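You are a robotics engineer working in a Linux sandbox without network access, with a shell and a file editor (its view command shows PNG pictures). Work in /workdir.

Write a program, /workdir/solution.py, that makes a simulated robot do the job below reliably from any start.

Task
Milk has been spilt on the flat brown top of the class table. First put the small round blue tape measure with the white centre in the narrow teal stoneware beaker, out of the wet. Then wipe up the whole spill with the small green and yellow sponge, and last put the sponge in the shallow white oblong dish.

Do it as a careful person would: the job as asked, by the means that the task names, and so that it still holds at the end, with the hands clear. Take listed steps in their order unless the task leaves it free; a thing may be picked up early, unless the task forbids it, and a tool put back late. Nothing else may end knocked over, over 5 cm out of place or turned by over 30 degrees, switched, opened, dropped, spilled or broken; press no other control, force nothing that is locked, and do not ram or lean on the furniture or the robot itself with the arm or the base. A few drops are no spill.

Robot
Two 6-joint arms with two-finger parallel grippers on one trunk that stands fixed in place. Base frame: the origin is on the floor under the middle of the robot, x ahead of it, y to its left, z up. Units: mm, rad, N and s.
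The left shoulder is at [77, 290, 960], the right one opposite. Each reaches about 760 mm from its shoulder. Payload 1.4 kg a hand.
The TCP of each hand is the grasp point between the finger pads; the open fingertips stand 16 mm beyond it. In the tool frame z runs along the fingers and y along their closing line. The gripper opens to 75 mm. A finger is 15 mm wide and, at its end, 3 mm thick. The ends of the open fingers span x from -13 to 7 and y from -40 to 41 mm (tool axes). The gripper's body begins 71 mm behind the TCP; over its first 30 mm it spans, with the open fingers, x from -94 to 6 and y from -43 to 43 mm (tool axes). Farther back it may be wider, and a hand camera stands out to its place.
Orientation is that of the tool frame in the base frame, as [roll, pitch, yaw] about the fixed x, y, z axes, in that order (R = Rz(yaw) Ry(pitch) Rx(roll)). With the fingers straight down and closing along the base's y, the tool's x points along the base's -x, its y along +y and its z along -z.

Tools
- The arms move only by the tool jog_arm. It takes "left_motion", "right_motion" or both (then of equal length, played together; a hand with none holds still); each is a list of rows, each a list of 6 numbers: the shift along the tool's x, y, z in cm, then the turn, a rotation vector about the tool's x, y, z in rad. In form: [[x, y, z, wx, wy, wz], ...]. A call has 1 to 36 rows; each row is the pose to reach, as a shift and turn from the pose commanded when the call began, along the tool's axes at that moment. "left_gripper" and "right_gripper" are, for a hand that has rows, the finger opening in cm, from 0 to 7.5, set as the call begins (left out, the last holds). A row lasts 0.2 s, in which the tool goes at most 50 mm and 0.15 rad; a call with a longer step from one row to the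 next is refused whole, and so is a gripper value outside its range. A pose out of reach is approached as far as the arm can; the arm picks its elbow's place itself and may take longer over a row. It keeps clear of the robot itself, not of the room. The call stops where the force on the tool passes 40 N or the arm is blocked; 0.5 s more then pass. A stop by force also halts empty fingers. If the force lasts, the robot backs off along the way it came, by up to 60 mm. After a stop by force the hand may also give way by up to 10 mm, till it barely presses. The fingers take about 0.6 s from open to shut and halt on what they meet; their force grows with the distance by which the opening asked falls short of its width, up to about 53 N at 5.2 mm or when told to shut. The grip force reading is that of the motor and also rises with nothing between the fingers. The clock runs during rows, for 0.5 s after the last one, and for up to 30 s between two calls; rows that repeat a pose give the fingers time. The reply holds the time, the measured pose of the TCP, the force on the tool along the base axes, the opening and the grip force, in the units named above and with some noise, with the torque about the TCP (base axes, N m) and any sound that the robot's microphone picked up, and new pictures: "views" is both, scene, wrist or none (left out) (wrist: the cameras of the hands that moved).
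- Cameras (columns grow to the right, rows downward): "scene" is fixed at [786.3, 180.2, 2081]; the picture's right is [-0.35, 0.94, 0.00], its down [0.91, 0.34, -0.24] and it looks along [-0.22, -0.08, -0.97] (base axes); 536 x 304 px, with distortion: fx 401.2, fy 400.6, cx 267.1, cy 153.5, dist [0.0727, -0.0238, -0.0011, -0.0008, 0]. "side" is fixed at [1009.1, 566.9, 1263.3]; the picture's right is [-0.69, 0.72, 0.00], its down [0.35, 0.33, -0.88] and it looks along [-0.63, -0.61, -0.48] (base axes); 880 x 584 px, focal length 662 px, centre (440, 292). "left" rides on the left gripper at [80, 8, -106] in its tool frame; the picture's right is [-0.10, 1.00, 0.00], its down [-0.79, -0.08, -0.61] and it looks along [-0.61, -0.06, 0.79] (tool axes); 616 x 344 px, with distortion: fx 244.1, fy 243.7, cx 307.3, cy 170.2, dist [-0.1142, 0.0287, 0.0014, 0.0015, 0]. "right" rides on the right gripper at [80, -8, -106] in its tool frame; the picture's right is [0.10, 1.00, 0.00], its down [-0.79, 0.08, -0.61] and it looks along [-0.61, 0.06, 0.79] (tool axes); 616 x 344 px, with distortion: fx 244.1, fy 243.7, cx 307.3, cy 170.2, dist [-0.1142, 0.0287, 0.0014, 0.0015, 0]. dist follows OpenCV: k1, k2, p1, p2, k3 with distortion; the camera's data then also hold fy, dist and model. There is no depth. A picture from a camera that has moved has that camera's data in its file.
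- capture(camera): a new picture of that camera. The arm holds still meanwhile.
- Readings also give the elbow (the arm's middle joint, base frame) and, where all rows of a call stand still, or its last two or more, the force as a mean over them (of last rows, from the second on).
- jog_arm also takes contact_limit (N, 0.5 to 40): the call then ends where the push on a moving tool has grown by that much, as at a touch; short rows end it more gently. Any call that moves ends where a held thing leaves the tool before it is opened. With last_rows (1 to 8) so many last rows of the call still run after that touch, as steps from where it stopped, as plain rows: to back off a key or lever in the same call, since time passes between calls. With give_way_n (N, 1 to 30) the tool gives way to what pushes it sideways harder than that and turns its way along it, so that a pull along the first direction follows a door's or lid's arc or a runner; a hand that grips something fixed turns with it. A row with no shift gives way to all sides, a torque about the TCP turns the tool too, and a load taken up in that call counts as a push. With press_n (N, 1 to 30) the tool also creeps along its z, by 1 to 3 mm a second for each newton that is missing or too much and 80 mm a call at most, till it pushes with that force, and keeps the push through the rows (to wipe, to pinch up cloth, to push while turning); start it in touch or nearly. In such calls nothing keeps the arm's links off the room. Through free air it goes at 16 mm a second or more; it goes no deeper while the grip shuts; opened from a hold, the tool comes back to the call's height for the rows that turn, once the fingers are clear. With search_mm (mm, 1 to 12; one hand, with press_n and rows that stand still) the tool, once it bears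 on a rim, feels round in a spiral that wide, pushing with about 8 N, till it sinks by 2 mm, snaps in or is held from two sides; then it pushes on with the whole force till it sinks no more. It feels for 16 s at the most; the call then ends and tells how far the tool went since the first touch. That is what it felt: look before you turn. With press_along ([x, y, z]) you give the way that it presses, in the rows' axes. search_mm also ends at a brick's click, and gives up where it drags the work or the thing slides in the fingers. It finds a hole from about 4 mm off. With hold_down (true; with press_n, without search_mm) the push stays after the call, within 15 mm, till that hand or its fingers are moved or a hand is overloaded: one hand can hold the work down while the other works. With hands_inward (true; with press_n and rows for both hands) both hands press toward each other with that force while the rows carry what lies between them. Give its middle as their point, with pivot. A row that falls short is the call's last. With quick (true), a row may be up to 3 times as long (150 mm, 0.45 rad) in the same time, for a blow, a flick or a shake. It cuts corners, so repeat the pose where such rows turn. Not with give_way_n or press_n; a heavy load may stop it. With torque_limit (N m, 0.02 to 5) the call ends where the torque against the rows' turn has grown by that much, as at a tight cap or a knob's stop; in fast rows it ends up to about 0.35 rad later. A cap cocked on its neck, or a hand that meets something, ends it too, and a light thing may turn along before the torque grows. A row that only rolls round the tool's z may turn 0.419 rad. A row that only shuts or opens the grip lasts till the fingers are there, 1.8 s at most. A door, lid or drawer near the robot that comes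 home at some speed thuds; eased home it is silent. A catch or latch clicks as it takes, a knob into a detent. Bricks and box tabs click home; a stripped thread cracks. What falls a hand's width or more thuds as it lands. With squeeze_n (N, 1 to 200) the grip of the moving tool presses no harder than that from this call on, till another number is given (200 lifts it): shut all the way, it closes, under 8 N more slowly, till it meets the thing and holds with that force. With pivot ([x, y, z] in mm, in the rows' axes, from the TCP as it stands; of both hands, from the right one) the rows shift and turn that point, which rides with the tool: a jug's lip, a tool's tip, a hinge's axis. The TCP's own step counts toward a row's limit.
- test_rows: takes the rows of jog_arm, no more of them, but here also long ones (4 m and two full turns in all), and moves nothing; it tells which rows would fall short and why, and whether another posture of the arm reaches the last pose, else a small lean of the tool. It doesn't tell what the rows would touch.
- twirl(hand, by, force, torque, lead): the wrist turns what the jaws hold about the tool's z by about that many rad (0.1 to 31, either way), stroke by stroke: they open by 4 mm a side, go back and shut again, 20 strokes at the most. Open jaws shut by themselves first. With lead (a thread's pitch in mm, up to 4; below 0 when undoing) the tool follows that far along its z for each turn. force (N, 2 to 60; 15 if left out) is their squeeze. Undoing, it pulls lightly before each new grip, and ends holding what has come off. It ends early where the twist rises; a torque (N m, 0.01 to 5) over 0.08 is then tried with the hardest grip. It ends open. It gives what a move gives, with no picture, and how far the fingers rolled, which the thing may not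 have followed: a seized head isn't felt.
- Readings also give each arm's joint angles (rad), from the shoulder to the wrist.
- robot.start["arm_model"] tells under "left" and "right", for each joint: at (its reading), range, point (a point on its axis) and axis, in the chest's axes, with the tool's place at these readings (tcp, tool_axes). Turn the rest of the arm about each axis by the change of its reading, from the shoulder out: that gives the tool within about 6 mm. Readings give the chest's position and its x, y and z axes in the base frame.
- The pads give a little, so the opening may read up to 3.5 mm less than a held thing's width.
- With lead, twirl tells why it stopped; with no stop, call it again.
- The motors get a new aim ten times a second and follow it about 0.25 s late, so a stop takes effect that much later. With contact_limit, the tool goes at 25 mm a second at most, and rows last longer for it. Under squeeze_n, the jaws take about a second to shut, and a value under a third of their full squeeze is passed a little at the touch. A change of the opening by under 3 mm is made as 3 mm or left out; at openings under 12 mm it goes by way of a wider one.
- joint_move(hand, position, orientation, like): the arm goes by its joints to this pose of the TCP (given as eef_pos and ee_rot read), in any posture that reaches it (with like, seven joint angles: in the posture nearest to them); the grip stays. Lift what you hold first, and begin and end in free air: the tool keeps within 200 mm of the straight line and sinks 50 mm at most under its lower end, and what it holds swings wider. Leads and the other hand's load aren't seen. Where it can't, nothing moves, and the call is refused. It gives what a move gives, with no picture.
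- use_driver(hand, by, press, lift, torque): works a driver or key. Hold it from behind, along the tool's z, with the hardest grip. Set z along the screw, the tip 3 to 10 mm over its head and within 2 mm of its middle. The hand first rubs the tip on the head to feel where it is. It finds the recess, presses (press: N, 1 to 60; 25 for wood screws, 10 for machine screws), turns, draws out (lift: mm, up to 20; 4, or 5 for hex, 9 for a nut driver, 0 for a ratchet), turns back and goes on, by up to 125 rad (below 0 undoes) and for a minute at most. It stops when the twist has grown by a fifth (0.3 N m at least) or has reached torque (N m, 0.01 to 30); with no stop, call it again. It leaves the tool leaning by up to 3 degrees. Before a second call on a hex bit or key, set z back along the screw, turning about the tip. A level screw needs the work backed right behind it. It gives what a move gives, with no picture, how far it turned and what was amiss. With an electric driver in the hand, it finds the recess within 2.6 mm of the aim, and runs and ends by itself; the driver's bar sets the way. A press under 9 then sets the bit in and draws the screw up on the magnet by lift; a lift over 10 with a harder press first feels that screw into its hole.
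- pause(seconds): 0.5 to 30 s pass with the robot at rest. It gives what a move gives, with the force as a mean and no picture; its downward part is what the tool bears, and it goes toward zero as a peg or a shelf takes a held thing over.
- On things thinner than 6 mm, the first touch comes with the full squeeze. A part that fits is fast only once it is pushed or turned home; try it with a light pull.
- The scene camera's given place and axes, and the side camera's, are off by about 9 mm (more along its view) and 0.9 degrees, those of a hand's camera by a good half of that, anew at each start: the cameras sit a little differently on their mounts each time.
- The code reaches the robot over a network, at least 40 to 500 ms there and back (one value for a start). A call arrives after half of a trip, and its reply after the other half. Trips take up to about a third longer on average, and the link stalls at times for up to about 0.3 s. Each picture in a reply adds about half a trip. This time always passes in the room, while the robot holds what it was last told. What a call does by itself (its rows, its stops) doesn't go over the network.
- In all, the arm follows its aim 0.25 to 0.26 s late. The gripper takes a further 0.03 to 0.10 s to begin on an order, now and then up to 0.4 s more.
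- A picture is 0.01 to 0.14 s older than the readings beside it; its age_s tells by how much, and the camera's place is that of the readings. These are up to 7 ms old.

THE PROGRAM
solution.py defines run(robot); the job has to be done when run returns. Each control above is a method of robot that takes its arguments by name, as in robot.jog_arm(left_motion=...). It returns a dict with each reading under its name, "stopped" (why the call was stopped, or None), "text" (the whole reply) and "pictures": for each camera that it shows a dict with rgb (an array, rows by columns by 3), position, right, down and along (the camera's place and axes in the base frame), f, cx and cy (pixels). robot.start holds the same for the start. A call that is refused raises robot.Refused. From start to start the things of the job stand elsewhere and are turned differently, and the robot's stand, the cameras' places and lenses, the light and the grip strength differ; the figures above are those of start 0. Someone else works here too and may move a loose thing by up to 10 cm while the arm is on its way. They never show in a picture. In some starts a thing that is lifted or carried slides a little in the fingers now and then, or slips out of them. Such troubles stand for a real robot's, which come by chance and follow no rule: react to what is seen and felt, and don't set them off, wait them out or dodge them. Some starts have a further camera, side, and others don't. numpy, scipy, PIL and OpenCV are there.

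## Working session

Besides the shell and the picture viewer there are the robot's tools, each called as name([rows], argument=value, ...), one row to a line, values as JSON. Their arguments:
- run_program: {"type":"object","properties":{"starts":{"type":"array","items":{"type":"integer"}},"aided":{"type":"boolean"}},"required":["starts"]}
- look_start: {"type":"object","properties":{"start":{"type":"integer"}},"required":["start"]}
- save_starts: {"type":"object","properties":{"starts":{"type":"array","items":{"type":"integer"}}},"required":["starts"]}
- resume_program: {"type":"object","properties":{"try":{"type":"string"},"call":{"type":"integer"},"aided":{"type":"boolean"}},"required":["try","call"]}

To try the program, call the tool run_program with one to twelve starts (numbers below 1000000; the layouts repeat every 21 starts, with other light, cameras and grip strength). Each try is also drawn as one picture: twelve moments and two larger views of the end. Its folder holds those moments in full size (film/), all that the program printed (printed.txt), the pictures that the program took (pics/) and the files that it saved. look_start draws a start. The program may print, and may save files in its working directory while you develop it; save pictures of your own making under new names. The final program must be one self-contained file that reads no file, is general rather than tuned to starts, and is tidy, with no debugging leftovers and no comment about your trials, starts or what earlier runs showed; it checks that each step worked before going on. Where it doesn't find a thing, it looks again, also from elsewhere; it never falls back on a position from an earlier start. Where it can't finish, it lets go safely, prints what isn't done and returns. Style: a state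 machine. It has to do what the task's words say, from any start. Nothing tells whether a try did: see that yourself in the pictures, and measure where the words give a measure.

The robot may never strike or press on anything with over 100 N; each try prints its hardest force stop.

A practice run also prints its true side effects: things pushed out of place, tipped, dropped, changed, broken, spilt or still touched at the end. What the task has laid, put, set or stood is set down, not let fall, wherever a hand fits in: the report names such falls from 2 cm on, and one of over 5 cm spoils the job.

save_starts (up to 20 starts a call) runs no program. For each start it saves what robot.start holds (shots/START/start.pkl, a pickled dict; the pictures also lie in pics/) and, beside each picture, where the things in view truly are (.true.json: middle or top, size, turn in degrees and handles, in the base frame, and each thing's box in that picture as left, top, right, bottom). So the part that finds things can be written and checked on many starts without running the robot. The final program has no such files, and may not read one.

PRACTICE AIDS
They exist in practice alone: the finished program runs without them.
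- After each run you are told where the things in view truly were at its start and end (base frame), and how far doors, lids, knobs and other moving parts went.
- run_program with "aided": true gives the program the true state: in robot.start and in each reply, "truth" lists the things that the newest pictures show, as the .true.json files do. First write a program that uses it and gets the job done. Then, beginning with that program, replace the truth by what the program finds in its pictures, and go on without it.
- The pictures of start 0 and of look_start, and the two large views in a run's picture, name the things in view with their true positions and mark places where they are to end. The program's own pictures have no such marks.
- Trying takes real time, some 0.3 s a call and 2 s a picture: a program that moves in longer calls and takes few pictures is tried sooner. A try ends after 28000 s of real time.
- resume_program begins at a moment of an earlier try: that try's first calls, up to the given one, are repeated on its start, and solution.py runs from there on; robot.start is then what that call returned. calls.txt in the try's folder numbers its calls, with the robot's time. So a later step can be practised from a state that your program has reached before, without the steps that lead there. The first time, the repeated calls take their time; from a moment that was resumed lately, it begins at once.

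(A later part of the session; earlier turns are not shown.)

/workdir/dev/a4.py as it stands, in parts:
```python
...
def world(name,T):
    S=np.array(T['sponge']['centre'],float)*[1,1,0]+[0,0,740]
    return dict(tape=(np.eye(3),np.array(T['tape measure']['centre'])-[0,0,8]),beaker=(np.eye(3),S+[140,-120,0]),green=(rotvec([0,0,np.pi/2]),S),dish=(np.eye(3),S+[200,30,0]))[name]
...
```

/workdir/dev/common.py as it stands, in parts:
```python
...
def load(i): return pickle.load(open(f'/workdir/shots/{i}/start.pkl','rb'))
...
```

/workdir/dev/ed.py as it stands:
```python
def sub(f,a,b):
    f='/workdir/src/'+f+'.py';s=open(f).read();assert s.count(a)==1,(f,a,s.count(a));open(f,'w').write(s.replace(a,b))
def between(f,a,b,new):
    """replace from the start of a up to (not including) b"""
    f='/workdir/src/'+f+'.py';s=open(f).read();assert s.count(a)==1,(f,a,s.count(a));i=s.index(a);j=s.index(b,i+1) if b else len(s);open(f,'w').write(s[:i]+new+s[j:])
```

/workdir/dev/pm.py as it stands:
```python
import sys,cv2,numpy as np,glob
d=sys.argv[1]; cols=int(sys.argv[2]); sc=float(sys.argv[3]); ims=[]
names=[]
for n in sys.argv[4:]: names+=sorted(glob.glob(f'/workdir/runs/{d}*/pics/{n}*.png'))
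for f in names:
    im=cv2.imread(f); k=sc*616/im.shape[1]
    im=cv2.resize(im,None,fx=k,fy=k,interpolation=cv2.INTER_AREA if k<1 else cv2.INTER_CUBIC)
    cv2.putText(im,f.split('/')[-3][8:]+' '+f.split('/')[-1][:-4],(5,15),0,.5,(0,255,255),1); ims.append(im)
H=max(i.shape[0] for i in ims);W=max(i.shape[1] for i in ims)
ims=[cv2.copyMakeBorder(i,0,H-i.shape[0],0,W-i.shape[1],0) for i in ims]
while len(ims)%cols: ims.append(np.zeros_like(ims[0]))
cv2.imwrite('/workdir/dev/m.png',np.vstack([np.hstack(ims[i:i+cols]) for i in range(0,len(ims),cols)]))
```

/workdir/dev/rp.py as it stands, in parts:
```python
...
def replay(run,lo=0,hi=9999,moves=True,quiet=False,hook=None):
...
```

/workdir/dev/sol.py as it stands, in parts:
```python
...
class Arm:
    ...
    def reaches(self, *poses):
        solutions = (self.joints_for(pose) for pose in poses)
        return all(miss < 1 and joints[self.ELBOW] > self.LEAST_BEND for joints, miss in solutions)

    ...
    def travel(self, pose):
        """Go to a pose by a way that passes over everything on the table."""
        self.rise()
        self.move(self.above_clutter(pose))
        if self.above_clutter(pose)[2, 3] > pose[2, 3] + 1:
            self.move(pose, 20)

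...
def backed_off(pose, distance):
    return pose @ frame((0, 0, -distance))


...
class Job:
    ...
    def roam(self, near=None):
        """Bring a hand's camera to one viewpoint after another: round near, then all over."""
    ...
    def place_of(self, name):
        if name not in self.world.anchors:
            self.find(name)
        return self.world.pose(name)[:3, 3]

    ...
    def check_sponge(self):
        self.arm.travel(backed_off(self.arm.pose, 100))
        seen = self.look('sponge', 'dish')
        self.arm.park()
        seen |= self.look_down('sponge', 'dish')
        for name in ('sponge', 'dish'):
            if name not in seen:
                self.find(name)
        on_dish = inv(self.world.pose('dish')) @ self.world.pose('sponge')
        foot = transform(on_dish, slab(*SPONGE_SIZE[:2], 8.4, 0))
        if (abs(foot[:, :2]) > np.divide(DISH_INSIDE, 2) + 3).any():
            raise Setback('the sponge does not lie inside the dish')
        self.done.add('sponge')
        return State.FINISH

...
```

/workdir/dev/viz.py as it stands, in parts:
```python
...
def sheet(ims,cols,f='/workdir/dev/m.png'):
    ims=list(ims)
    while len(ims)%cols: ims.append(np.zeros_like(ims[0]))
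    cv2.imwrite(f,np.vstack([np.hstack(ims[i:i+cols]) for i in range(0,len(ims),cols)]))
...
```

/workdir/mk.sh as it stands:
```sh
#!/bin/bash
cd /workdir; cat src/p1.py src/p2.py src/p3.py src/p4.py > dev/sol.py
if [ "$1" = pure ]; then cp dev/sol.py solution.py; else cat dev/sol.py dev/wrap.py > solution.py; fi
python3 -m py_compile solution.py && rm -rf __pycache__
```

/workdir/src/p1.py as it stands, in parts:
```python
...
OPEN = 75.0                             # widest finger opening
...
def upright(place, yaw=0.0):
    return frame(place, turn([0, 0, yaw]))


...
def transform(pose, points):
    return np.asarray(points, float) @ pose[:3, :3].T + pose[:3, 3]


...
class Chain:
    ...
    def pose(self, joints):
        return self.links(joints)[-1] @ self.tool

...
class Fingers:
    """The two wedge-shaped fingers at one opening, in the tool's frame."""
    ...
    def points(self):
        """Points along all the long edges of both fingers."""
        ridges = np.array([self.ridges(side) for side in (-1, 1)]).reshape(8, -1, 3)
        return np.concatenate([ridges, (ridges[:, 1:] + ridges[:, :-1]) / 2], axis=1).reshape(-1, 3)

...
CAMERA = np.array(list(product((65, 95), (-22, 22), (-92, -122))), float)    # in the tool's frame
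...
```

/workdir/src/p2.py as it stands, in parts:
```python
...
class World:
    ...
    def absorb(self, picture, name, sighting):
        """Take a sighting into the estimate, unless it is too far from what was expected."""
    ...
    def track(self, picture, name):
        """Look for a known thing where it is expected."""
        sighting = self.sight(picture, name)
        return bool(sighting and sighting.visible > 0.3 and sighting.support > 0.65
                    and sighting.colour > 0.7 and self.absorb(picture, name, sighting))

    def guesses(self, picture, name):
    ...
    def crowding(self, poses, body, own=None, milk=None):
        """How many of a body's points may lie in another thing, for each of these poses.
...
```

run_program(starts=[12,13,16,17,18,20], aided=true)

```text
start 12: the program ran to its end; ended at 212 s after 107 calls; force stops 0; side effects: none; picture: runs/016_start12/film.png
truly, at the start (base frame, mm): tape measure middle [395.0, -165.0, 748.0], turned 106.0 degrees; stoneware beaker middle [650.0, -50.0, 783.0], turned 0.0 degrees; sponge middle [510.0, 70.0, 756.0]; wool soap dish top [710.0, 100.0, 746.0], turned 0.0 degrees; cotton reel middle [479.0, -67.0, 763.0], turned -25.0 degrees; marker pen middle [585.0, -73.0, 749.0], turned -60.0 degrees; punch needle pack middle [552.0, -211.0, 752.0], turned -35.0 degrees
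truly, at the end (base frame, mm): tape measure middle [650.0, -51.0, 758.0], turned 106.0 degrees; stoneware beaker middle [650.0, -50.0, 783.0], turned 0.0 degrees; sponge middle [709.0, 101.0, 762.0]; wool soap dish top [710.0, 100.0, 746.0], turned 0.0 degrees; punch needle pack middle [552.0, -211.0, 752.0], turned -35.0 degrees; cotton reel middle [479.0, -67.0, 763.0], turned -25.0 degrees; yarn ball middle [699.0, -285.0, 780.0], turned -15.0 degrees; yarn ball middle [674.0, -175.0, 780.0], turned 10.0 degrees; marker pen middle [585.0, -73.0, 749.0], turned -60.0 degrees
truly, parts that move: straw mobile turns from -90 (shut) to 90 (open) degrees: 0 at the start, 0 to 0 on the way, 0 at the end
PUT_SPONGE: the dish is not seen where it was
108 calls None

start 13: the program ran to its end; ended at 205 s after 97 calls; force stops 0; side effects: none; picture: runs/016_start13/film.png
truly, at the start (base frame, mm): tape measure middle [407.0, -185.0, 748.0], turned 120.0 degrees; stoneware beaker middle [650.0, -50.0, 783.0], turned 0.0 degrees; sponge middle [510.0, 70.0, 756.0]; wool soap dish top [710.0, 100.0, 746.0], turned 0.0 degrees; cotton reel middle [479.0, -67.0, 763.0], turned -25.0 degrees; punch needle pack middle [552.0, -211.0, 752.0], turned -35.0 degrees; marker pen middle [585.0, -73.0, 749.0], turned -60.0 degrees; yarn ball middle [674.0, -175.0, 780.0], turned 10.0 degrees
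truly, at the end (base frame, mm): tape measure middle [650.0, -50.0, 760.0], turned 125.0 degrees; stoneware beaker middle [649.0, -50.0, 783.0], turned 0.0 degrees; sponge middle [709.0, 98.0, 762.0]; wool soap dish top [710.0, 100.0, 746.0], turned 0.0 degrees; punch needle pack middle [552.0, -211.0, 752.0], turned -35.0 degrees; cotton reel middle [479.0, -67.0, 763.0], turned -25.0 degrees; yarn ball middle [699.0, -285.0, 780.0], turned -15.0 degrees; marker pen middle [585.0, -73.0, 749.0], turned -60.0 degrees; yarn ball middle [674.0, -175.0, 780.0], turned 10.0 degrees
truly, parts that move: straw mobile turns from -90 (shut) to 90 (open) degrees: 0 at the start, 0 to 0 on the way, 0 at the end
98 calls None

start 16: the program ran to its end; ended at 212 s after 102 calls; force stops 0; side effects: none; picture: runs/016_start16/film.png
truly, at the start (base frame, mm): tape measure middle [410.0, -185.0, 748.0], turned 8.0 degrees; stoneware beaker middle [650.0, -50.0, 783.0], turned 0.0 degrees; sponge middle [510.0, 70.0, 756.0]; wool soap dish top [710.0, 100.0, 746.0], turned 0.0 degrees; cotton reel middle [479.0, -67.0, 763.0], turned -25.0 degrees; punch needle pack middle [552.0, -211.0, 752.0], turned -35.0 degrees
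truly, at the end (base frame, mm): tape measure middle [648.0, -50.0, 758.0], turned -35.0 degrees; stoneware beaker middle [648.0, -51.0, 783.0], turned 0.0 degrees; sponge middle [707.0, 100.0, 762.0]; wool soap dish top [710.0, 100.0, 746.0], turned 0.0 degrees; punch needle pack middle [552.0, -211.0, 752.0], turned -35.0 degrees; cotton reel middle [479.0, -67.0, 763.0], turned -25.0 degrees; yarn ball middle [699.0, -285.0, 780.0], turned -15.0 degrees; yarn ball middle [674.0, -175.0, 780.0], turned 10.0 degrees; marker pen middle [585.0, -73.0, 749.0], turned -60.0 degrees
truly, parts that move: straw mobile turns from -90 (shut) to 90 (open) degrees: 0 at the start, 0 to 0 on the way, 0 at the end
PUT_SPONGE: the dish is not seen where it was
103 calls None

start 17: the program ran to its end; ended at 190 s after 93 calls; force stops 0; side effects: none; picture: runs/016_start17/film.png
truly, at the start (base frame, mm): tape measure middle [395.0, -174.0, 748.0], turned 16.0 degrees; stoneware beaker middle [650.0, -50.0, 783.0], turned 0.0 degrees; sponge middle [510.0, 70.0, 756.0]; wool soap dish top [710.0, 100.0, 746.0], turned 0.0 degrees; cotton reel middle [479.0, -67.0, 763.0], turned -25.0 degrees; punch needle pack middle [552.0, -211.0, 752.0], turned -35.0 degrees
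truly, at the end (base frame, mm): tape measure middle [650.0, -50.0, 758.0], turned 0.0 degrees; stoneware beaker middle [650.0, -50.0, 783.0], turned 0.0 degrees; sponge middle [704.0, 100.0, 762.0]; wool soap dish top [710.0, 100.0, 746.0], turned 0.0 degrees; punch needle pack middle [552.0, -211.0, 752.0], turned -35.0 degrees; cotton reel middle [479.0, -67.0, 763.0], turned -25.0 degrees; yarn ball middle [699.0, -285.0, 780.0], turned -15.0 degrees; yarn ball middle [674.0, -175.0, 780.0], turned 10.0 degrees; marker pen middle [585.0, -73.0, 749.0], turned -60.0 degrees
truly, parts that move: straw mobile turns from -90 (shut) to 90 (open) degrees: 0 at the start, 0 to 0 on the way, 0 at the end
94 calls None

start 18: the program ran to its end; ended at 200 s after 99 calls; force stops 0; side effects: none; picture: runs/016_start18/film.png
truly, at the start (base frame, mm): tape measure middle [391.0, -172.0, 748.0], turned 94.0 degrees; stoneware beaker middle [650.0, -50.0, 783.0], turned 0.0 degrees; sponge middle [510.0, 70.0, 756.0]; wool soap dish top [710.0, 100.0, 746.0], turned 0.0 degrees; cotton reel middle [479.0, -67.0, 763.0], turned -25.0 degrees; punch needle pack middle [552.0, -211.0, 752.0], turned -35.0 degrees
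truly, at the end (base frame, mm): tape measure middle [651.0, -50.0, 759.0], turned 86.0 degrees; stoneware beaker middle [650.0, -50.0, 783.0], turned 0.0 degrees; sponge middle [708.0, 98.0, 762.0]; wool soap dish top [710.0, 100.0, 746.0], turned 0.0 degrees; punch needle pack middle [552.0, -211.0, 752.0], turned -35.0 degrees; cotton reel middle [479.0, -67.0, 763.0], turned -25.0 degrees; yarn ball middle [699.0, -285.0, 780.0], turned -15.0 degrees; yarn ball middle [674.0, -175.0, 780.0], turned 10.0 degrees; marker pen middle [585.0, -73.0, 749.0], turned -60.0 degrees
truly, parts that move: straw mobile turns from -90 (shut) to 90 (open) degrees: 0 at the start, 0 to 0 on the way, 0 at the end
PICK_TAPE: the tape is not seen where it was
100 calls None

start 20: the program ran to its end; ended at 218 s after 108 calls; force stops 0; side effects: none; picture: runs/016_start20/film.png
truly, at the start (base frame, mm): tape measure middle [404.0, -177.0, 748.0], turned 93.0 degrees; stoneware beaker middle [650.0, -50.0, 783.0], turned 0.0 degrees; sponge middle [510.0, 70.0, 756.0]; wool soap dish top [710.0, 100.0, 746.0], turned 0.0 degrees; cotton reel middle [479.0, -67.0, 763.0], turned -25.0 degrees; punch needle pack middle [552.0, -211.0, 752.0], turned -35.0 degrees; marker pen middle [585.0, -73.0, 749.0], turned -60.0 degrees; yarn ball middle [674.0, -175.0, 780.0], turned 10.0 degrees
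truly, at the end (base frame, mm): tape measure middle [650.0, -50.0, 758.0], turned 81.0 degrees; stoneware beaker middle [650.0, -50.0, 783.0], turned 0.0 degrees; sponge middle [707.0, 98.0, 762.0]; wool soap dish top [710.0, 100.0, 746.0], turned 0.0 degrees; punch needle pack middle [552.0, -211.0, 752.0], turned -35.0 degrees; cotton reel middle [479.0, -67.0, 763.0], turned -25.0 degrees; yarn ball middle [699.0, -285.0, 780.0], turned -15.0 degrees; marker pen middle [585.0, -73.0, 749.0], turned -60.0 degrees; yarn ball middle [674.0, -175.0, 780.0], turned 10.0 degrees
truly, parts that move: straw mobile turns from -90 (shut) to 90 (open) degrees: 0 at the start, 0 to 0 on the way, 0 at the end
PICK_TAPE: the tape is not seen where it was
PUT_SPONGE: the dish is not seen where it was
109 calls None
```

```bash
cd /workdir && ./mk.sh pure && cp solution.py dev/good_016.py; cd dev; python3 sum.py 016 | cut -c1-420; echo; for s in 12 13 16 20; do echo "-- $s"; python3 rp.py 016_start$s 0 160 -m | awk '/film/ || /== PUT_SPONGE/{f=1} /film/{print;f=0} f' | grep -e look -e film | sed -E 's/\|(BE|be).*//' | cut -c1-110; done
```

```text
## 016_start12 108 | 32 tape released at [650. -51. 758.] from [647. -50. 824.] | 97 sponge released at [709. 101. 762.] from [708. 101. 769.]
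## 016_start13 98 | 13 tape slid [-2. -0. -7.] gap 51.8 | 30 tape released at [650. -50. 760.] from [643. -51. 826.] | 87 sponge released at [709.  98. 762.] from [709.  97. 767.]
## 016_start16 103 | 14 tape slid [ 2. -4.  5.] gap 51.0 | 29 tape released at [648. -50. 758.] from [646. -49. 825.] | 92 sponge released at [707. 100. 762.] from [705. 100. 774.]
## 016_start17 94 | 26 tape released at [650. -50. 758.] from [647. -50. 825.] | 50 sponge slid [-11.   9.  -2.] gap 28.4 | 83 sponge released at [704. 100. 762.] from [704. 100. 769.]
## 016_start18 100 | 9 tape moved [ 391. -172.  748.] -> [410. -95. 748.] | 34 tape released at [651. -50. 759.] from [647. -52. 830.] | 89 sponge released at [708.  98. 762.] from [705.  98. 767.]
## 016_start20 109 | 7 tape moved [ 404. -177.  748.] -> [ 399. -127.  748.] | 29 tape slid [-4. -0. -8.] gap 51.5 | 40 tape released at [650. -50. 758.] from [649. -51. 832.] | 98 sponge released at [707.  98. 762.] from [705.  99. 769.]

-- 12
 60    film 5044.0
 81    film 0.0
 83    look l  |DI 0.8/0.96/0.9 [-10.   -0.7  -6.3] 
 86    look l  |di 0.2/1.00/1.0  
 88    look l  |DI 0.7/0.98/0.9 [-9.5  0.2 -6. ] 
 91    look l  |di 0.2/1.00/1.0  
105    look l  |SP 1.0/1.00/1.0 [-13.9   0.   -0.5] |DI 0.5/0.76/1.0 [-9.7  0.3 -5.6] 
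107    look s  |SP 1.0/0.92/1.0 [-11.6   1.3  -1.3] |DI 1.0/1.00/1.0 [-10.8   1.4  -3.6] 
-- 13
 57    film 4632.0
 78    film 0.0
 80    look l  |DI 0.8/0.96/0.9 [-0.7 14.3 -1.5] 
 83    look l  |DI 0.3/0.96/1.0 [-0.7 14.2 -1.9] 
 95    look l  |SP 1.0/0.94/1.0 [-5.6 14.6  3.1] |DI 0.6/0.77/1.0 [-0.7 15.2 -1.8] 
 97    look s  |SP 1.0/1.00/1.0 [-2.8 15.4  2.1] |DI 1.0/1.00/1.0 [-1.9 16.   0.2] 
-- 16
 57    film 5140.0
 78    film 0.0
 80    look l  |DI 0.7/0.96/0.9 [ -4.2 -15.1  -6. ] 
 82    look l  |di 0.3/1.00/1.0  
 84    look l  |DI 0.7/0.98/0.9 [ -4.2 -13.9  -6.1] 
 86    look l  |di 0.2/1.00/1.0  
100    look l  |SP 1.0/0.79/0.9 [-25.  -15.3   9. ] |DI 0.5/0.79/1.0 [ -3.  -13.9  -6. ] 
102    look s  |SP 1.0/1.00/1.0 [-10.4 -14.4   4.4] |DI 1.0/1.00/0.8 [ -6.3 -12.3  -3.4] 
-- 20
 65    film 5228.0
 86    film 0.0
 88    look l  |DI 0.8/0.96/0.9 [ 7.8 12.5 -4.8] 
 90    look l  |di 0.2/1.00/1.0  
 92    look l  |DI 0.8/0.95/0.9 [ 7.6 14.2 -4.9] 
 94    look l  |di 0.2/1.00/1.0  
106    look l  |SP 1.0/0.97/1.0 [ 2.6 13.4 -0.2] |DI 0.6/0.78/1.0 [ 7.7 13.6 -5.2] 
108    look s  |SP 1.0/1.00/1.0 [ 6.5 14.6 -1.3] |DI 1.0/1.00/1.0 [ 7.4 14.4 -3. ] 
```

```bash
cd /workdir/dev && python3 - <<'E'
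from ed import *
sub('p2',"""        return bool(sighting and sighting.visible > 0.3 and sighting.support > 0.65
                    and sighting.colour > 0.7 and self.absorb(picture, name, sighting))
""","""        return bool(sighting and sighting.visible > (0.15 if name == 'dish' else 0.3)
                    and sighting.support > 0.65 and sighting.colour > 0.7
                    and self.absorb(picture, name, sighting))
""")
sub('p4',"""        self.arm.travel(backed_off(self.arm.pose, 100))
        seen""","""        next(self.roam(self.place_of('dish')))
        seen""")
E
cd .. && ./mk.sh
```

```text
(no output)
```

run_program(starts=[19,21,22,24,25,26,35,36,40,43,47,52], aided=true)

```text
start 19: the program ran to its end; ended at 213 s after 106 calls; force stops 0; side effects: none; picture: runs/017_start19/film.png
truly, at the start (base frame, mm): tape measure middle [395.0, -239.0, 748.0], turned 162.0 degrees; stoneware beaker middle [650.0, -100.0, 783.0], turned 0.0 degrees; sponge middle [510.0, 20.0, 756.0]; wool soap dish top [710.0, 50.0, 746.0], turned 0.0 degrees; cotton reel middle [479.0, -117.0, 763.0], turned -25.0 degrees; punch needle pack middle [552.0, -261.0, 752.0], turned -35.0 degrees; marker pen middle [585.0, -123.0, 749.0], turned -60.0 degrees
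truly, at the end (base frame, mm): tape measure middle [650.0, -100.0, 760.0], turned 168.0 degrees; stoneware beaker middle [650.0, -100.0, 783.0], turned 0.0 degrees; sponge middle [706.0, 50.0, 762.0]; wool soap dish top [710.0, 50.0, 746.0], turned 0.0 degrees; punch needle pack middle [552.0, -261.0, 752.0], turned -35.0 degrees; cotton reel middle [479.0, -117.0, 763.0], turned -25.0 degrees; marker pen middle [585.0, -123.0, 749.0], turned -60.0 degrees; yarn ball middle [674.0, -225.0, 780.0], turned 10.0 degrees; yarn ball middle [699.0, -335.0, 780.0], turned -15.0 degrees
truly, parts that move: straw mobile turns from -90 (shut) to 90 (open) degrees: 0 at the start, 0 to 0 on the way, 0 at the end
107 calls None

start 21: the program ran to its end; ended at 195 s after 98 calls; force stops 0; side effects: none; picture: runs/017_start21/film.png
truly, at the start (base frame, mm): tape measure middle [394.0, -165.0, 748.0], turned -143.0 degrees; stoneware beaker middle [650.0, -50.0, 783.0], turned 0.0 degrees; sponge middle [510.0, 70.0, 756.0]; wool soap dish top [710.0, 100.0, 746.0], turned 0.0 degrees; cotton reel middle [479.0, -67.0, 763.0], turned -25.0 degrees; marker pen middle [585.0, -73.0, 749.0], turned -60.0 degrees; punch needle pack middle [552.0, -211.0, 752.0], turned -35.0 degrees
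truly, at the end (base frame, mm): tape measure middle [650.0, -50.0, 758.0], turned -143.0 degrees; stoneware beaker middle [650.0, -50.0, 783.0], turned 0.0 degrees; sponge middle [700.0, 95.0, 762.0]; wool soap dish top [710.0, 100.0, 746.0], turned 0.0 degrees; punch needle pack middle [552.0, -211.0, 752.0], turned -35.0 degrees; cotton reel middle [479.0, -67.0, 763.0], turned -25.0 degrees; yarn ball middle [699.0, -285.0, 780.0], turned -15.0 degrees; yarn ball middle [674.0, -175.0, 780.0], turned 10.0 degrees; marker pen middle [585.0, -73.0, 749.0], turned -60.0 degrees
truly, parts that move: straw mobile turns from -90 (shut) to 90 (open) degrees: 0 at the start, 0 to 0 on the way, 0 at the end
99 calls None

start 22: the program ran to its end; ended at 208 s after 96 calls; force stops 0; side effects: none; picture: runs/017_start22/film.png
truly, at the start (base frame, mm): tape measure middle [408.0, -194.0, 748.0], turned 111.0 degrees; stoneware beaker middle [650.0, -50.0, 783.0], turned 0.0 degrees; sponge middle [510.0, 70.0, 756.0]; wool soap dish top [710.0, 100.0, 746.0], turned 0.0 degrees; cotton reel middle [479.0, -67.0, 763.0], turned -25.0 degrees; punch needle pack middle [552.0, -211.0, 752.0], turned -35.0 degrees; marker pen middle [585.0, -73.0, 749.0], turned -60.0 degrees; yarn ball middle [674.0, -175.0, 780.0], turned 10.0 degrees
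truly, at the end (base frame, mm): tape measure middle [649.0, -51.0, 759.0], turned 134.0 degrees; stoneware beaker middle [649.0, -50.0, 783.0], turned 0.0 degrees; sponge middle [712.0, 98.0, 762.0]; wool soap dish top [710.0, 100.0, 746.0], turned 0.0 degrees; punch needle pack middle [552.0, -211.0, 752.0], turned -35.0 degrees; cotton reel middle [479.0, -67.0, 763.0], turned -25.0 degrees; yarn ball middle [699.0, -285.0, 780.0], turned -15.0 degrees; yarn ball middle [674.0, -175.0, 780.0], turned 10.0 degrees; marker pen middle [585.0, -73.0, 749.0], turned -60.0 degrees
truly, parts that move: straw mobile turns from -90 (shut) to 90 (open) degrees: 0 at the start, 0 to 0 on the way, 0 at the end
97 calls None

start 24: the program ran to its end; ended at 212 s after 97 calls; force stops 0; side effects: none; picture: runs/017_start24/film.png
truly, at the start (base frame, mm): tape measure middle [398.0, -191.0, 748.0], turned -76.0 degrees; stoneware beaker middle [650.0, -50.0, 783.0], turned 0.0 degrees; sponge middle [510.0, 70.0, 756.0]; wool soap dish top [710.0, 100.0, 746.0], turned 0.0 degrees; cotton reel middle [479.0, -67.0, 763.0], turned -25.0 degrees; punch needle pack middle [552.0, -211.0, 752.0], turned -35.0 degrees
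truly, at the end (base frame, mm): tape measure middle [649.0, -50.0, 758.0], turned -65.0 degrees; stoneware beaker middle [650.0, -50.0, 783.0], turned 0.0 degrees; sponge middle [709.0, 100.0, 762.0]; wool soap dish top [710.0, 100.0, 746.0], turned 0.0 degrees; punch needle pack middle [552.0, -211.0, 752.0], turned -35.0 degrees; cotton reel middle [479.0, -67.0, 763.0], turned -25.0 degrees; yarn ball middle [699.0, -285.0, 780.0], turned -15.0 degrees; yarn ball middle [674.0, -175.0, 780.0], turned 10.0 degrees; marker pen middle [585.0, -73.0, 749.0], turned -60.0 degrees
truly, parts that move: straw mobile turns from -90 (shut) to 90 (open) degrees: 0 at the start, 0 to 0 on the way, 0 at the end
98 calls None

start 25: the program ran to its end; ended at 197 s after 98 calls; force stops 0; side effects: none; picture: runs/017_start25/film.png
truly, at the start (base frame, mm): tape measure middle [401.0, -163.0, 748.0], turned 119.0 degrees; stoneware beaker middle [650.0, -50.0, 783.0], turned 0.0 degrees; sponge middle [510.0, 70.0, 756.0]; wool soap dish top [710.0, 100.0, 746.0], turned 0.0 degrees; cotton reel middle [479.0, -67.0, 763.0], turned -25.0 degrees; punch needle pack middle [552.0, -211.0, 752.0], turned -35.0 degrees; marker pen middle [585.0, -73.0, 749.0], turned -60.0 degrees
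truly, at the end (base frame, mm): tape measure middle [650.0, -50.0, 760.0], turned 128.0 degrees; stoneware beaker middle [650.0, -50.0, 783.0], turned 0.0 degrees; sponge middle [707.0, 98.0, 762.0]; wool soap dish top [710.0, 100.0, 746.0], turned 0.0 degrees; punch needle pack middle [552.0, -211.0, 752.0], turned -35.0 degrees; cotton reel middle [479.0, -67.0, 763.0], turned -25.0 degrees; yarn ball middle [699.0, -285.0, 780.0], turned -15.0 degrees; yarn ball middle [674.0, -175.0, 780.0], turned 10.0 degrees; marker pen middle [585.0, -73.0, 749.0], turned -60.0 degrees
truly, parts that move: straw mobile turns from -90 (shut) to 90 (open) degrees: 0 at the start, 0 to 0 on the way, 0 at the end
PUT_SPONGE: the dish is not seen where it was
99 calls None

start 26: the program ran to its end; ended at 220 s after 103 calls; force stops 0; side effects: none; picture: runs/017_start26/film.png
truly, at the start (base frame, mm): tape measure middle [399.0, -163.0, 748.0], turned 75.0 degrees; stoneware beaker middle [650.0, -50.0, 783.0], turned 0.0 degrees; sponge middle [510.0, 70.0, 756.0]; wool soap dish top [710.0, 100.0, 746.0], turned 0.0 degrees; cotton reel middle [479.0, -67.0, 763.0], turned -25.0 degrees; punch needle pack middle [552.0, -211.0, 752.0], turned -35.0 degrees; marker pen middle [585.0, -73.0, 749.0], turned -60.0 degrees; yarn ball middle [674.0, -175.0, 780.0], turned 10.0 degrees
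truly, at the end (base frame, mm): tape measure middle [650.0, -49.0, 760.0], turned 83.0 degrees; stoneware beaker middle [650.0, -50.0, 783.0], turned 0.0 degrees; sponge middle [704.0, 97.0, 762.0]; wool soap dish top [710.0, 100.0, 746.0], turned 0.0 degrees; punch needle pack middle [552.0, -211.0, 752.0], turned -35.0 degrees; cotton reel middle [479.0, -67.0, 763.0], turned -25.0 degrees; yarn ball middle [699.0, -285.0, 780.0], turned -15.0 degrees; yarn ball middle [674.0, -175.0, 780.0], turned 10.0 degrees; marker pen middle [585.0, -73.0, 749.0], turned -60.0 degrees
truly, parts that move: straw mobile turns from -90 (shut) to 90 (open) degrees: 0 at the start, 0 to 0 on the way, 0 at the end
104 calls None

start 35: the program ran to its end; ended at 218 s after 101 calls; force stops 0; side effects: none; picture: runs/017_start35/film.png
truly, at the start (base frame, mm): tape measure middle [406.0, -180.0, 748.0], turned -39.0 degrees; stoneware beaker middle [650.0, -50.0, 783.0], turned 0.0 degrees; sponge middle [510.0, 70.0, 756.0]; wool soap dish top [710.0, 100.0, 746.0], turned 0.0 degrees; cotton reel middle [479.0, -67.0, 763.0], turned -25.0 degrees; punch needle pack middle [552.0, -211.0, 752.0], turned -35.0 degrees
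truly, at the end (base frame, mm): tape measure middle [649.0, -50.0, 759.0], turned -68.0 degrees; stoneware beaker middle [650.0, -50.0, 783.0], turned 0.0 degrees; sponge middle [705.0, 97.0, 762.0]; wool soap dish top [710.0, 100.0, 746.0], turned 0.0 degrees; punch needle pack middle [552.0, -211.0, 752.0], turned -35.0 degrees; cotton reel middle [479.0, -67.0, 763.0], turned -25.0 degrees; yarn ball middle [699.0, -285.0, 780.0], turned -15.0 degrees; yarn ball middle [674.0, -175.0, 780.0], turned 10.0 degrees; marker pen middle [585.0, -73.0, 749.0], turned -60.0 degrees
truly, parts that move: straw mobile turns from -90 (shut) to 90 (open) degrees: 0 at the start, 0 to 0 on the way, 0 at the end
PICK_TAPE: the tape has moved
102 calls None

start 36: the program ran to its end; ended at 196 s after 92 calls; force stops 0; side effects: none; picture: runs/017_start36/film.png
truly, at the start (base frame, mm): tape measure middle [398.0, -177.0, 748.0], turned 59.0 degrees; stoneware beaker middle [650.0, -50.0, 783.0], turned 0.0 degrees; sponge middle [510.0, 70.0, 756.0]; wool soap dish top [710.0, 100.0, 746.0], turned 0.0 degrees; cotton reel middle [479.0, -67.0, 763.0], turned -25.0 degrees
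truly, at the end (base frame, mm): tape measure middle [650.0, -50.0, 759.0], turned 19.0 degrees; stoneware beaker middle [650.0, -50.0, 783.0], turned 0.0 degrees; sponge middle [704.0, 98.0, 762.0]; wool soap dish top [710.0, 100.0, 746.0], turned 0.0 degrees; punch needle pack middle [552.0, -211.0, 752.0], turned -35.0 degrees; cotton reel middle [479.0, -67.0, 763.0], turned -25.0 degrees; yarn ball middle [699.0, -285.0, 780.0], turned -15.0 degrees; yarn ball middle [674.0, -175.0, 780.0], turned 10.0 degrees; marker pen middle [585.0, -73.0, 749.0], turned -60.0 degrees
truly, parts that move: straw mobile turns from -90 (shut) to 90 (open) degrees: 0 at the start, 0 to 0 on the way, 0 at the end
93 calls None

start 40: the program ran to its end; ended at 205 s after 100 calls; force stops 0; side effects: none; picture: runs/017_start40/film.png
truly, at the start (base frame, mm): tape measure middle [395.0, -239.0, 748.0], turned 162.0 degrees; stoneware beaker middle [650.0, -100.0, 783.0], turned 0.0 degrees; sponge middle [510.0, 20.0, 756.0]; wool soap dish top [710.0, 50.0, 746.0], turned 0.0 degrees; cotton reel middle [479.0, -117.0, 763.0], turned -25.0 degrees; punch needle pack middle [552.0, -261.0, 752.0], turned -35.0 degrees
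truly, at the end (base frame, mm): tape measure middle [649.0, -100.0, 760.0], turned 166.0 degrees; stoneware beaker middle [650.0, -100.0, 783.0], turned 0.0 degrees; sponge middle [706.0, 47.0, 762.0]; wool soap dish top [710.0, 50.0, 746.0], turned 0.0 degrees; punch needle pack middle [552.0, -261.0, 752.0], turned -35.0 degrees; cotton reel middle [479.0, -117.0, 763.0], turned -25.0 degrees; marker pen middle [585.0, -123.0, 749.0], turned -60.0 degrees; yarn ball middle [674.0, -225.0, 780.0], turned 10.0 degrees; yarn ball middle [699.0, -335.0, 780.0], turned -15.0 degrees
truly, parts that move: straw mobile turns from -90 (shut) to 90 (open) degrees: 0 at the start, 0 to 0 on the way, 0 at the end
101 calls None

start 43: the program ran to its end; ended at 237 s after 98 calls; force stops 0; side effects: none; picture: runs/017_start43/film.png
truly, at the start (base frame, mm): tape measure middle [408.0, -194.0, 748.0], turned 111.0 degrees; stoneware beaker middle [650.0, -50.0, 783.0], turned 0.0 degrees; sponge middle [510.0, 70.0, 756.0]; wool soap dish top [710.0, 100.0, 746.0], turned 0.0 degrees; cotton reel middle [479.0, -67.0, 763.0], turned -25.0 degrees; punch needle pack middle [552.0, -211.0, 752.0], turned -35.0 degrees
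truly, at the end (base frame, mm): tape measure middle [650.0, -50.0, 759.0], turned 71.0 degrees; stoneware beaker middle [650.0, -50.0, 783.0], turned 0.0 degrees; sponge middle [711.0, 98.0, 762.0]; wool soap dish top [710.0, 100.0, 746.0], turned 0.0 degrees; punch needle pack middle [552.0, -211.0, 752.0], turned -35.0 degrees; cotton reel middle [479.0, -67.0, 763.0], turned -25.0 degrees; yarn ball middle [699.0, -285.0, 780.0], turned -15.0 degrees; yarn ball middle [674.0, -175.0, 780.0], turned 10.0 degrees; marker pen middle [585.0, -73.0, 749.0], turned -60.0 degrees
truly, parts that move: straw mobile turns from -90 (shut) to 90 (open) degrees: 0 at the start, 0 to 0 on the way, 0 at the end
99 calls None

start 47: the program ran to its end; ended at 199 s after 95 calls; force stops 0; side effects: none; picture: runs/017_start47/film.png
truly, at the start (base frame, mm): tape measure middle [399.0, -163.0, 748.0], turned 75.0 degrees; stoneware beaker middle [650.0, -50.0, 783.0], turned 0.0 degrees; sponge middle [510.0, 70.0, 756.0]; wool soap dish top [710.0, 100.0, 746.0], turned 0.0 degrees; cotton reel middle [479.0, -67.0, 763.0], turned -25.0 degrees; punch needle pack middle [552.0, -211.0, 752.0], turned -35.0 degrees
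truly, at the end (base frame, mm): tape measure middle [649.0, -50.0, 758.0], turned 60.0 degrees; stoneware beaker middle [649.0, -50.0, 783.0], turned -1.0 degrees; sponge middle [705.0, 96.0, 762.0]; wool soap dish top [710.0, 100.0, 746.0], turned 0.0 degrees; punch needle pack middle [552.0, -211.0, 752.0], turned -35.0 degrees; cotton reel middle [479.0, -67.0, 763.0], turned -25.0 degrees; yarn ball middle [699.0, -285.0, 780.0], turned -15.0 degrees; yarn ball middle [674.0, -175.0, 780.0], turned 10.0 degrees; marker pen middle [585.0, -73.0, 749.0], turned -60.0 degrees
truly, parts that move: straw mobile turns from -90 (shut) to 90 (open) degrees: 0 at the start, 0 to 0 on the way, 0 at the end
96 calls None

start 52: the program ran to its end; ended at 221 s after 110 calls; force stops 0; side effects: none; picture: runs/017_start52/film.png
truly, at the start (base frame, mm): tape measure middle [404.0, -189.0, 748.0], turned 96.0 degrees; stoneware beaker middle [650.0, -50.0, 783.0], turned 0.0 degrees; sponge middle [510.0, 70.0, 756.0]; wool soap dish top [710.0, 100.0, 746.0], turned 0.0 degrees; cotton reel middle [479.0, -67.0, 763.0], turned -25.0 degrees; punch needle pack middle [552.0, -211.0, 752.0], turned -35.0 degrees; marker pen middle [585.0, -73.0, 749.0], turned -60.0 degrees; yarn ball middle [674.0, -175.0, 780.0], turned 10.0 degrees
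truly, at the end (base frame, mm): tape measure middle [650.0, -52.0, 760.0], turned 11.0 degrees; stoneware beaker middle [651.0, -51.0, 783.0], turned -6.0 degrees; sponge middle [716.0, 96.0, 762.0]; wool soap dish top [710.0, 100.0, 746.0], turned 0.0 degrees; punch needle pack middle [552.0, -211.0, 752.0], turned -35.0 degrees; cotton reel middle [479.0, -67.0, 763.0], turned -25.0 degrees; yarn ball middle [699.0, -285.0, 780.0], turned -15.0 degrees; yarn ball middle [674.0, -175.0, 780.0], turned 10.0 degrees; marker pen middle [585.0, -73.0, 749.0], turned -60.0 degrees
truly, parts that move: straw mobile turns from -90 (shut) to 90 (open) degrees: 0 at the start, 0 to 0 on the way, 0 at the end
PICK_TAPE: the tape is not seen where it was
PUT_TAPE: the beaker is not seen where it was
111 calls None
```

```bash
cd /workdir && ./mk.sh pure && cp solution.py dev/good_017.py; cd dev; python3 sum.py 017 | sed -E 's/\| [0-9]+ sponge released.*//; s/ +/ /g' | cut -c1-260; echo; python3 rp.py 017_start52 5 48 | sed -E 's/\|(SP|sp|DI|di) [^|]*//g' | cut -c1-130 | awk '/== PUT_TAPE/{f=1} f'
```

```text
## 017_start19 107 | 33 tape released at [ 650. -100. 760.] from [ 647. -100. 821.] 
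## 017_start21 99 | 32 tape released at [650. -50. 758.] from [647. -50. 824.] 
## 017_start22 97 | 16 tape slid [ 6. -2. 3.] gap 51.8 | 31 tape released at [649. -51. 759.] from [645. -51. 817.] 
## 017_start24 98 | 29 tape released at [649. -50. 758.] from [649. -51. 823.] 
## 017_start25 99 | 29 tape released at [650. -50. 760.] from [649. -50. 827.] 
## 017_start26 104 | 36 tape released at [650. -49. 760.] from [648. -53. 816.] 
## 017_start35 102 | 7 tape moved [ 406. -180. 748.] -> [ 429. -124. 748.] | 21 tape slid [ 1. 0. 13.] gap 50.4 | 36 tape released at [649. -50. 759.] from [647. -52. 817.] 
## 017_start36 93 | 25 tape released at [650. -50. 759.] from [647. -51. 828.] 
## 017_start40 101 | 36 tape released at [ 649. -100. 760.] from [ 648. -100. 826.] 
## 017_start43 99 | 17 tape slid [-1. -7. 5.] gap 51.9 | 31 tape released at [650. -50. 759.] from [647. -50. 828.] 
## 017_start47 96 | 30 tape released at [649. -50. 758.] from [647. -49. 832.] 
## 017_start52 111 | 5 tape moved [ 404. -189. 748.] -> [ 429. -138. 748.] | 6 tape moved [ 429. -138. 748.] -> [ 435. -125. 748.] | 21 tape slid [-3. 2. -6.] gap 51.8 | 46 tape released at [650. -52. 760.] from [648. -51. 819.] 

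 20 == PUT_TAPE
 21  40.8 r [569. -86. 927.] y23 p43 err [-2.1 -1.6 -3.3] [-0.  0.  0.] gap 51.8 
 22    look r  |BE 0.9/0.82/1.0 [4.4 1.9 1.3] |TA 0.7/0.98/0.9 [6.7 2.9 1.9]
 23  43.6 r [631. -58. 884.] y23 p43 err [-0.6 -0.  -1.4] [-0.  0. -0.] gap 51.8 
 24    look r  |BE 0.7/0.84/1.0 [5.4 2.3 0.6] |TA 0.7/0.98/0.9 [6.2 3.  2. ]
 25  47.1 r [652. -49. 851.] y23 p43 err [-2.1 -0.8 -1.1] [-0.  1. -0.] gap 51.8 
 26  48.3 r [652. -49. 851.] y23 p43 err [ 1.3  1.2 -0.8] [-0. -0.  0.] gap 51.8 
 27  49.5 r [652. -49. 851.] y23 p43 err [ 1.5  0.1 -0.7] [ 0. -0.  0.] gap 51.8 
 28  50.8 r [652. -49. 851.] y23 p43 err [-1.1  0.3 -7. ] [-0.  0.  0.] gap 51.8 
 29  52.4 r [652. -49. 851.] y23 p43 err [-0.  -0.4  2.2] [-0.  0. -0.] gap 51.8 
 30    look r  |be 0.6/0.65/1.0  |TA 0.7/1.00/0.9 [5.9 2.  1.7]
PUT_TAPE: the beaker is not seen where it was
 30 == RECOVER
 31  54.6 r [652. -49. 870.] y23 p43 err [-0.7 -0.6 -2.7] [-0.  1. -0.] gap 51.8 
 31 == PUT_TAPE
 32  56.6 r [571. -83. 926.] y23 p43 err [ 0.3  0.9 -5.3] [-0.  1.  0.] gap 51.8 
 33    look r  |BE 0.9/0.85/1.0 [ 5.9  3.1 -0.1] |TA 0.7/0.96/0.9 [7.5 2.6 1. ]
 34  59.4 r [633. -56. 882.] y23 p43 err [-0.9 -0.5 -3.6] [-0.  0.  0.] gap 51.8 
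 35    look r  |BE 0.7/0.76/1.0 [ 5.7  3.  -0.1] |TA 0.7/1.00/0.9 [6.9 3.7 0.7]
 36  62.9 r [652. -49. 850.] y23 p43 err [-3.1 -1.8 -2.4] [-0.  1.  0.] gap 51.8 
 37  64.1 r [652. -49. 850.] y23 p43 err [ 0.2  0.8 -0.8] [0. 0. 0.] gap 51.8 
 38    look r  |BE 0.6/0.68/1.0 [ 5.7  2.7 -0.1] |TA 0.7/1.00/0.9 [7.  2.9 1. ]
 39  66.7 r [652. -49. 838.] y23 p43 err [-0.5 -1.3  1. ] [0. 0. 0.] gap 51.8 
 40  68.4 r [652. -49. 830.] y23 p43 err [0.4 0.1 3.7] [ 0. -0. -0.] gap 51.8 
 41  69.7 r [652. -49. 830.] y23 p43 err [-0.3 -0.7 -4.2] [-0.  0. -0.] gap 51.5 
 42  71.1 r [652. -49. 830.] y23 p43 err [ 0.2 -0.5 -4.7] [-0.  0.  0.] gap 51.5 
 43  72.3 r [652. -49. 830.] y23 p43 err [-0.4 -0.3 -5.1] [-0.  0. -0.] gap 51.5 
 44  73.5 r [652. -49. 830.] y23 p43 err [-0.7 -1.4 -3.5] [-0.  0.  0.] gap 51.5 
 45    look r  |BE 0.7/0.85/1.0 [ 5.5  2.4 -0.2] |ta 0.7/0.45/0.4 
 48  80.5 r [652. -49. 855.] y23 p43 err [-2.4 -0.7 -6.3] [-0.  1. -0.] gap 39.9 
```

```bash
cd /workdir/dev; python3 rp.py 015_start7 5 24 | sed -E 's/\|(SP|sp|DI|di|BE|be) [^|]*//g' | cut -c1-110 | grep -v "^Not\|DIVER" | head -26; python3 - <<'E'
import pickle,glob,numpy as np
for d in sorted(glob.glob('/workdir/runs/01[4-7]*')):
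    L=pickle.load(open(d+'/calls.pkl','rb'));last={};o=''
    for i,(n,k,r) in enumerate(L):
        for t in r.get('truth',[]):
            if t['name'] in('cotton reel','marker pen','punch needle pack','stoneware beaker'):
                p=np.array(t['centre'])
                if t['name'] in last and np.linalg.norm(p-last[t['name']])>1.8: o+=f" |{i} {t['name']} {p-last[t['name']]}"
                last[t['name']]=p
    if o: print(d[-11:],o)
E
ls ../runs/015_start7/pics | grep right.png | head -9 | tr '\n' ' '
```

```text
  5  12.2 r [ 405. -173.  833.] y68 p15 err [-0.9 -0.9 -0.9] [0. 0. 0.] gap 75.0 
  6    look r  |TA 1.0/1.00/0.9 [ 3.5  7.2 -0.8]
  7  15.2 r [ 410. -162.  788.] y67 p15 err [-2.5 -2.5 -1.2] [-0.  1. -0.] gap 75.0 
  8    look r  |TA 1.0/1.00/0.9 [ 4.   8.3 -0.4]
PICK_TAPE: the tape has moved
  8 == RECOVER
  9  18.5 r [ 407. -165.  869.] y66 p14 err [-0.2 -1.4 -2.4] [-0.  0. -0.] gap 75.0 
  9 == PICK_TAPE
 10  22.2 r [ 399. -108.  900.] y-4 p15 err [-0.4 -1.2 -0.4] [-0.  0. -0.] gap 75.0 
 11    look r  |TA 1.0/0.99/0.9 [ 3.8  5.8 -1.6]
 12  24.7 r [ 399. -110.  899.] y-4 p15 err [ 0.1 -0.9 -1.7] [-0.  0. -0.] gap 75.0 
 13  27.2 r [ 417. -112.  831.] y-4 p15 err [-0.8  1.9  0.7] [ 0. -0.  0.] gap 75.0 
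 14    look r  |TA 1.0/1.00/0.9 [ 3.8  5.1 -1.5]
 15  30.2 r [ 428. -113.  788.] y-5 p15 err [-1.2  1.1  1.4] [ 0. -0.  0.] gap 75.0 
 16    look r  |TA 1.0/1.00/0.9 [ 3.8  5.5 -1.5]
 17  33.1 r [ 437. -113.  754.] y-5 p15 err [-2.  -0.2  2.5] [-0.  1.  0.] gap 75.0 
 18  34.4 r [ 437. -113.  754.] y-5 p15 err [3.2 1.4 1.1] [ 0. -1.  0.] gap 75.0 
 19  35.7 r [ 437. -113.  754.] y-5 p15 err [2.4 2.2 1.2] [ 0. -1.  1.] gap 75.0 
 20  37.0 r [ 437. -113.  754.] y-5 p15 err [2.7 1.7 1.2] [ 0. -1.  0.] gap 74.9 
 21  38.3 r [ 437. -113.  754.] y-5 p15 err [2.6 1.3 1.1] [ 0. -0.  0.] gap 74.9 
 22    look r  |TA 1.0/1.00/0.9 [ 3.8  6.1 -0.9]
 23  40.7 r [ 437. -113.  754.] y-4 p15 err [1.8 2.1 1.2] [ 0. -1.  0.] gap 74.9 
 24  42.0 r [ 437. -113.  754.] y-4 p15 err [2.  1.1 1.1] [ 0. -0.  0.] gap 74.9 
/015_start7  |17 cotton reel [3. 4. 0.] |18 cotton reel [3. 2. 0.]
016_start16  |29 stoneware beaker [-2.  0.  0.]
000_right.png 004_right.png 008_right.png 010_right.png 014_right.png 018_right.png 021_right.png 028_right.png 036_right.png 
```

```bash
cd /workdir && python3 dev/pm.py 015_start7 3 0.85 014_right 021_right 028_right
```

```text
(no output)
```

View /workdir/dev/m.png

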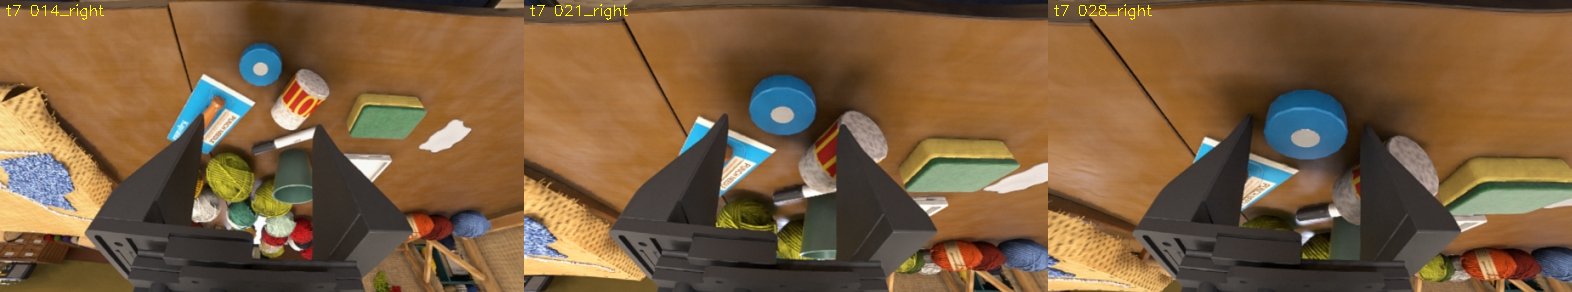

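```bash
cd /workdir/dev && cat > t12.py <<'E'
from rp import *
import sys,io,contextlib
b0=sol.best_grasp
def truth_pen(world,R,pose):
    # penetration of finger points into the reel (cylinder lying), mm; positive = inside
    t=R.T['cotton reel'];off=world.pose('tape')[:3,3]+(0,0,8)-R.T['tape measure']['centre']
    c=np.array(t['centre'])+off;F=upright(c,radians(-25))
    P=transform(inv(F)@pose,Fingers(OPEN).points());r=np.hypot(P[:,1],P[:,2])-23;a=abs(P[:,0])-30
    return np.where((r>0)&(a>0),np.hypot(r,a),np.maximum(r,a)).min()
def go(run):
    last={}
    def bg(world,arm,name,options):
        g=b0(world,arm,name,options)
        if name!='tape': raise End
        last.update(o=options,g=g)
        hand = np.r_[Fingers(OPEN + 8).points(), Fingers(OPEN).points(), CAMERA];hand = np.r_[hand, hand - (0, 0, 15), hand - (0, 0, 35)]
        last['c']=world.crowding([p for _,p in options],hand,own=name)
        last['d']=[truth_pen(world,RR[0],p) if 'cotton reel' in RR[0].T else 0 for _,p in options];last['r']=[arm.reaches(p,backed_off(p,150)) for _,p in options]
        return g
    sol.best_grasp=bg;RR=[None]
    def hook(job,R,p): RR[0]=R
    with contextlib.redirect_stdout(io.StringIO()): replay(run,quiet=True,hook=hook)
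    print(run,' '.join(f"{'*' if last['o'][i][1] is last['g'] else ''}{s}:{last['c'][i]}/{last['d'][i]:.0f}{'' if last['r'][i] else 'x'}" for i,s in zip(range(0,78,6),range(-90,91,15))),[ (i//6*15-90,i%6) for i in range(78) if last['o'][i][1] is last['g']])
for r in sys.argv[1:]: go(r)
E
python3 t12.py 015_start7 015_start9 016_start18 016_start20 017_start35 017_start52 017_start36 017_start21; python3 - <<'E'
import json
print([t for t in json.load(open('/workdir/shots/0/pics/000_scene.true.json')) if 'reel' in str(t)] if isinstance(json.load(open('/workdir/shots/0/pics/000_scene.true.json')),list) else [t for v in json.load(open('/workdir/shots/0/pics/000_scene.true.json')).values() if isinstance(v,list) for t in v if 'reel' in str(t)])
E
```

```text
015_start7 -90:17/-2 -75:19/-5 -60:19/-4 -45:20/-2 *-30:2/-3 -15:13/-1 0:4/9 15:5/19 30:7/29 45:2/22 60:9/12 75:21/4 90:15/-1 [(-30, 0)]
015_start9 -90:0/1 -75:0/-5 -60:0/-4 -45:0/5 -30:0/15 -15:0/26 *0:0/36 15:0/28 30:0/18 45:0/8 60:0/-1 75:0/-7 90:3/-0 [(0, 0)]
016_start18 -90:42/3 -75:8/-5 -60:22/-2 -45:3/9 -30:5/19 -15:3/30 0:2/40 15:1/29 30:0/19 45:0/9 60:0/-0 75:7/-4 90:17/2 [(0, 1)]
016_start20 -90:0/19 -75:0/20 -60:2/25 -45:1/21 -30:1/25 -15:1/36 *0:0/46 15:1/56 30:0/54 45:0/44 60:0/34 75:0/26 90:0/21 [(0, 0)]
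017_start35 -90:5/5 -75:5/2 -60:10/3 -45:2/5 -30:8/4 -15:7/7 0:2/18 *15:0/28 30:6/38 45:5/29 60:3/19 75:3/12 90:2/7 [(15, 0)]
017_start52 -90:20/4 -75:63/1 -60:87/1 -45:67/4 -30:53/3 -15:37/4 0:25/12 15:49/22 30:27/32 45:11/29 60:10/19 75:37/11 90:45/6 [(75, 3)]
017_start36 -90:0/62 -75:1/58 -60:2/57 -45:5/63 -30:5/61 -15:6/60 0:3/65 15:5/76 30:2/87 *45:0/92 60:0/80 75:0/70 90:0/64 [(45, 0)]
017_start21 -90:0/53 -75:0/49 -60:0/51 -45:0/56 -30:0/52 -15:0/54 *0:0/62 15:0/74 30:0/84 45:0/82 60:0/70 75:0/61 90:0/55 [(0, 0)]
[{'name': 'cotton reel', 'centre': [479.0, -67.0, 763.0], 'size': [70.0, 34.0, 46.0], 'yaw': -25.0, 'tilt': 0, 'foot_top_z': [740.0, 786.0], 'box': [217, 122, 242, 146]}]
```

```bash
cd /workdir/dev && cat > t13.py <<'E'
from rp import *
import sys,io,contextlib
ims=[]
for run in sys.argv[1:]:
    P=[]
    def bg(world,arm,name,options,b0=sol.best_grasp):
        if name!='tape': raise End
        P[:]=world.recent;return b0(world,arm,name,options)
    b0=sol.best_grasp;sol.best_grasp=bg
    with contextlib.redirect_stdout(io.StringIO()): replay(run,quiet=True)
    sol.best_grasp=b0
    for p in (P[0],P[2],P[-1]):
        im=p.rgb[...,::-1].copy();im[p.bare]=im[p.bare]*(.5,1.3,.5)+(0,40,0);im=cv2.resize(np.uint8(im.clip(0,255)),(480,268));ims.append(im)
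from viz import sheet
sheet(ims,3)
E
python3 t13.py 017_start52 015_start7
```

```text
(no output)
```

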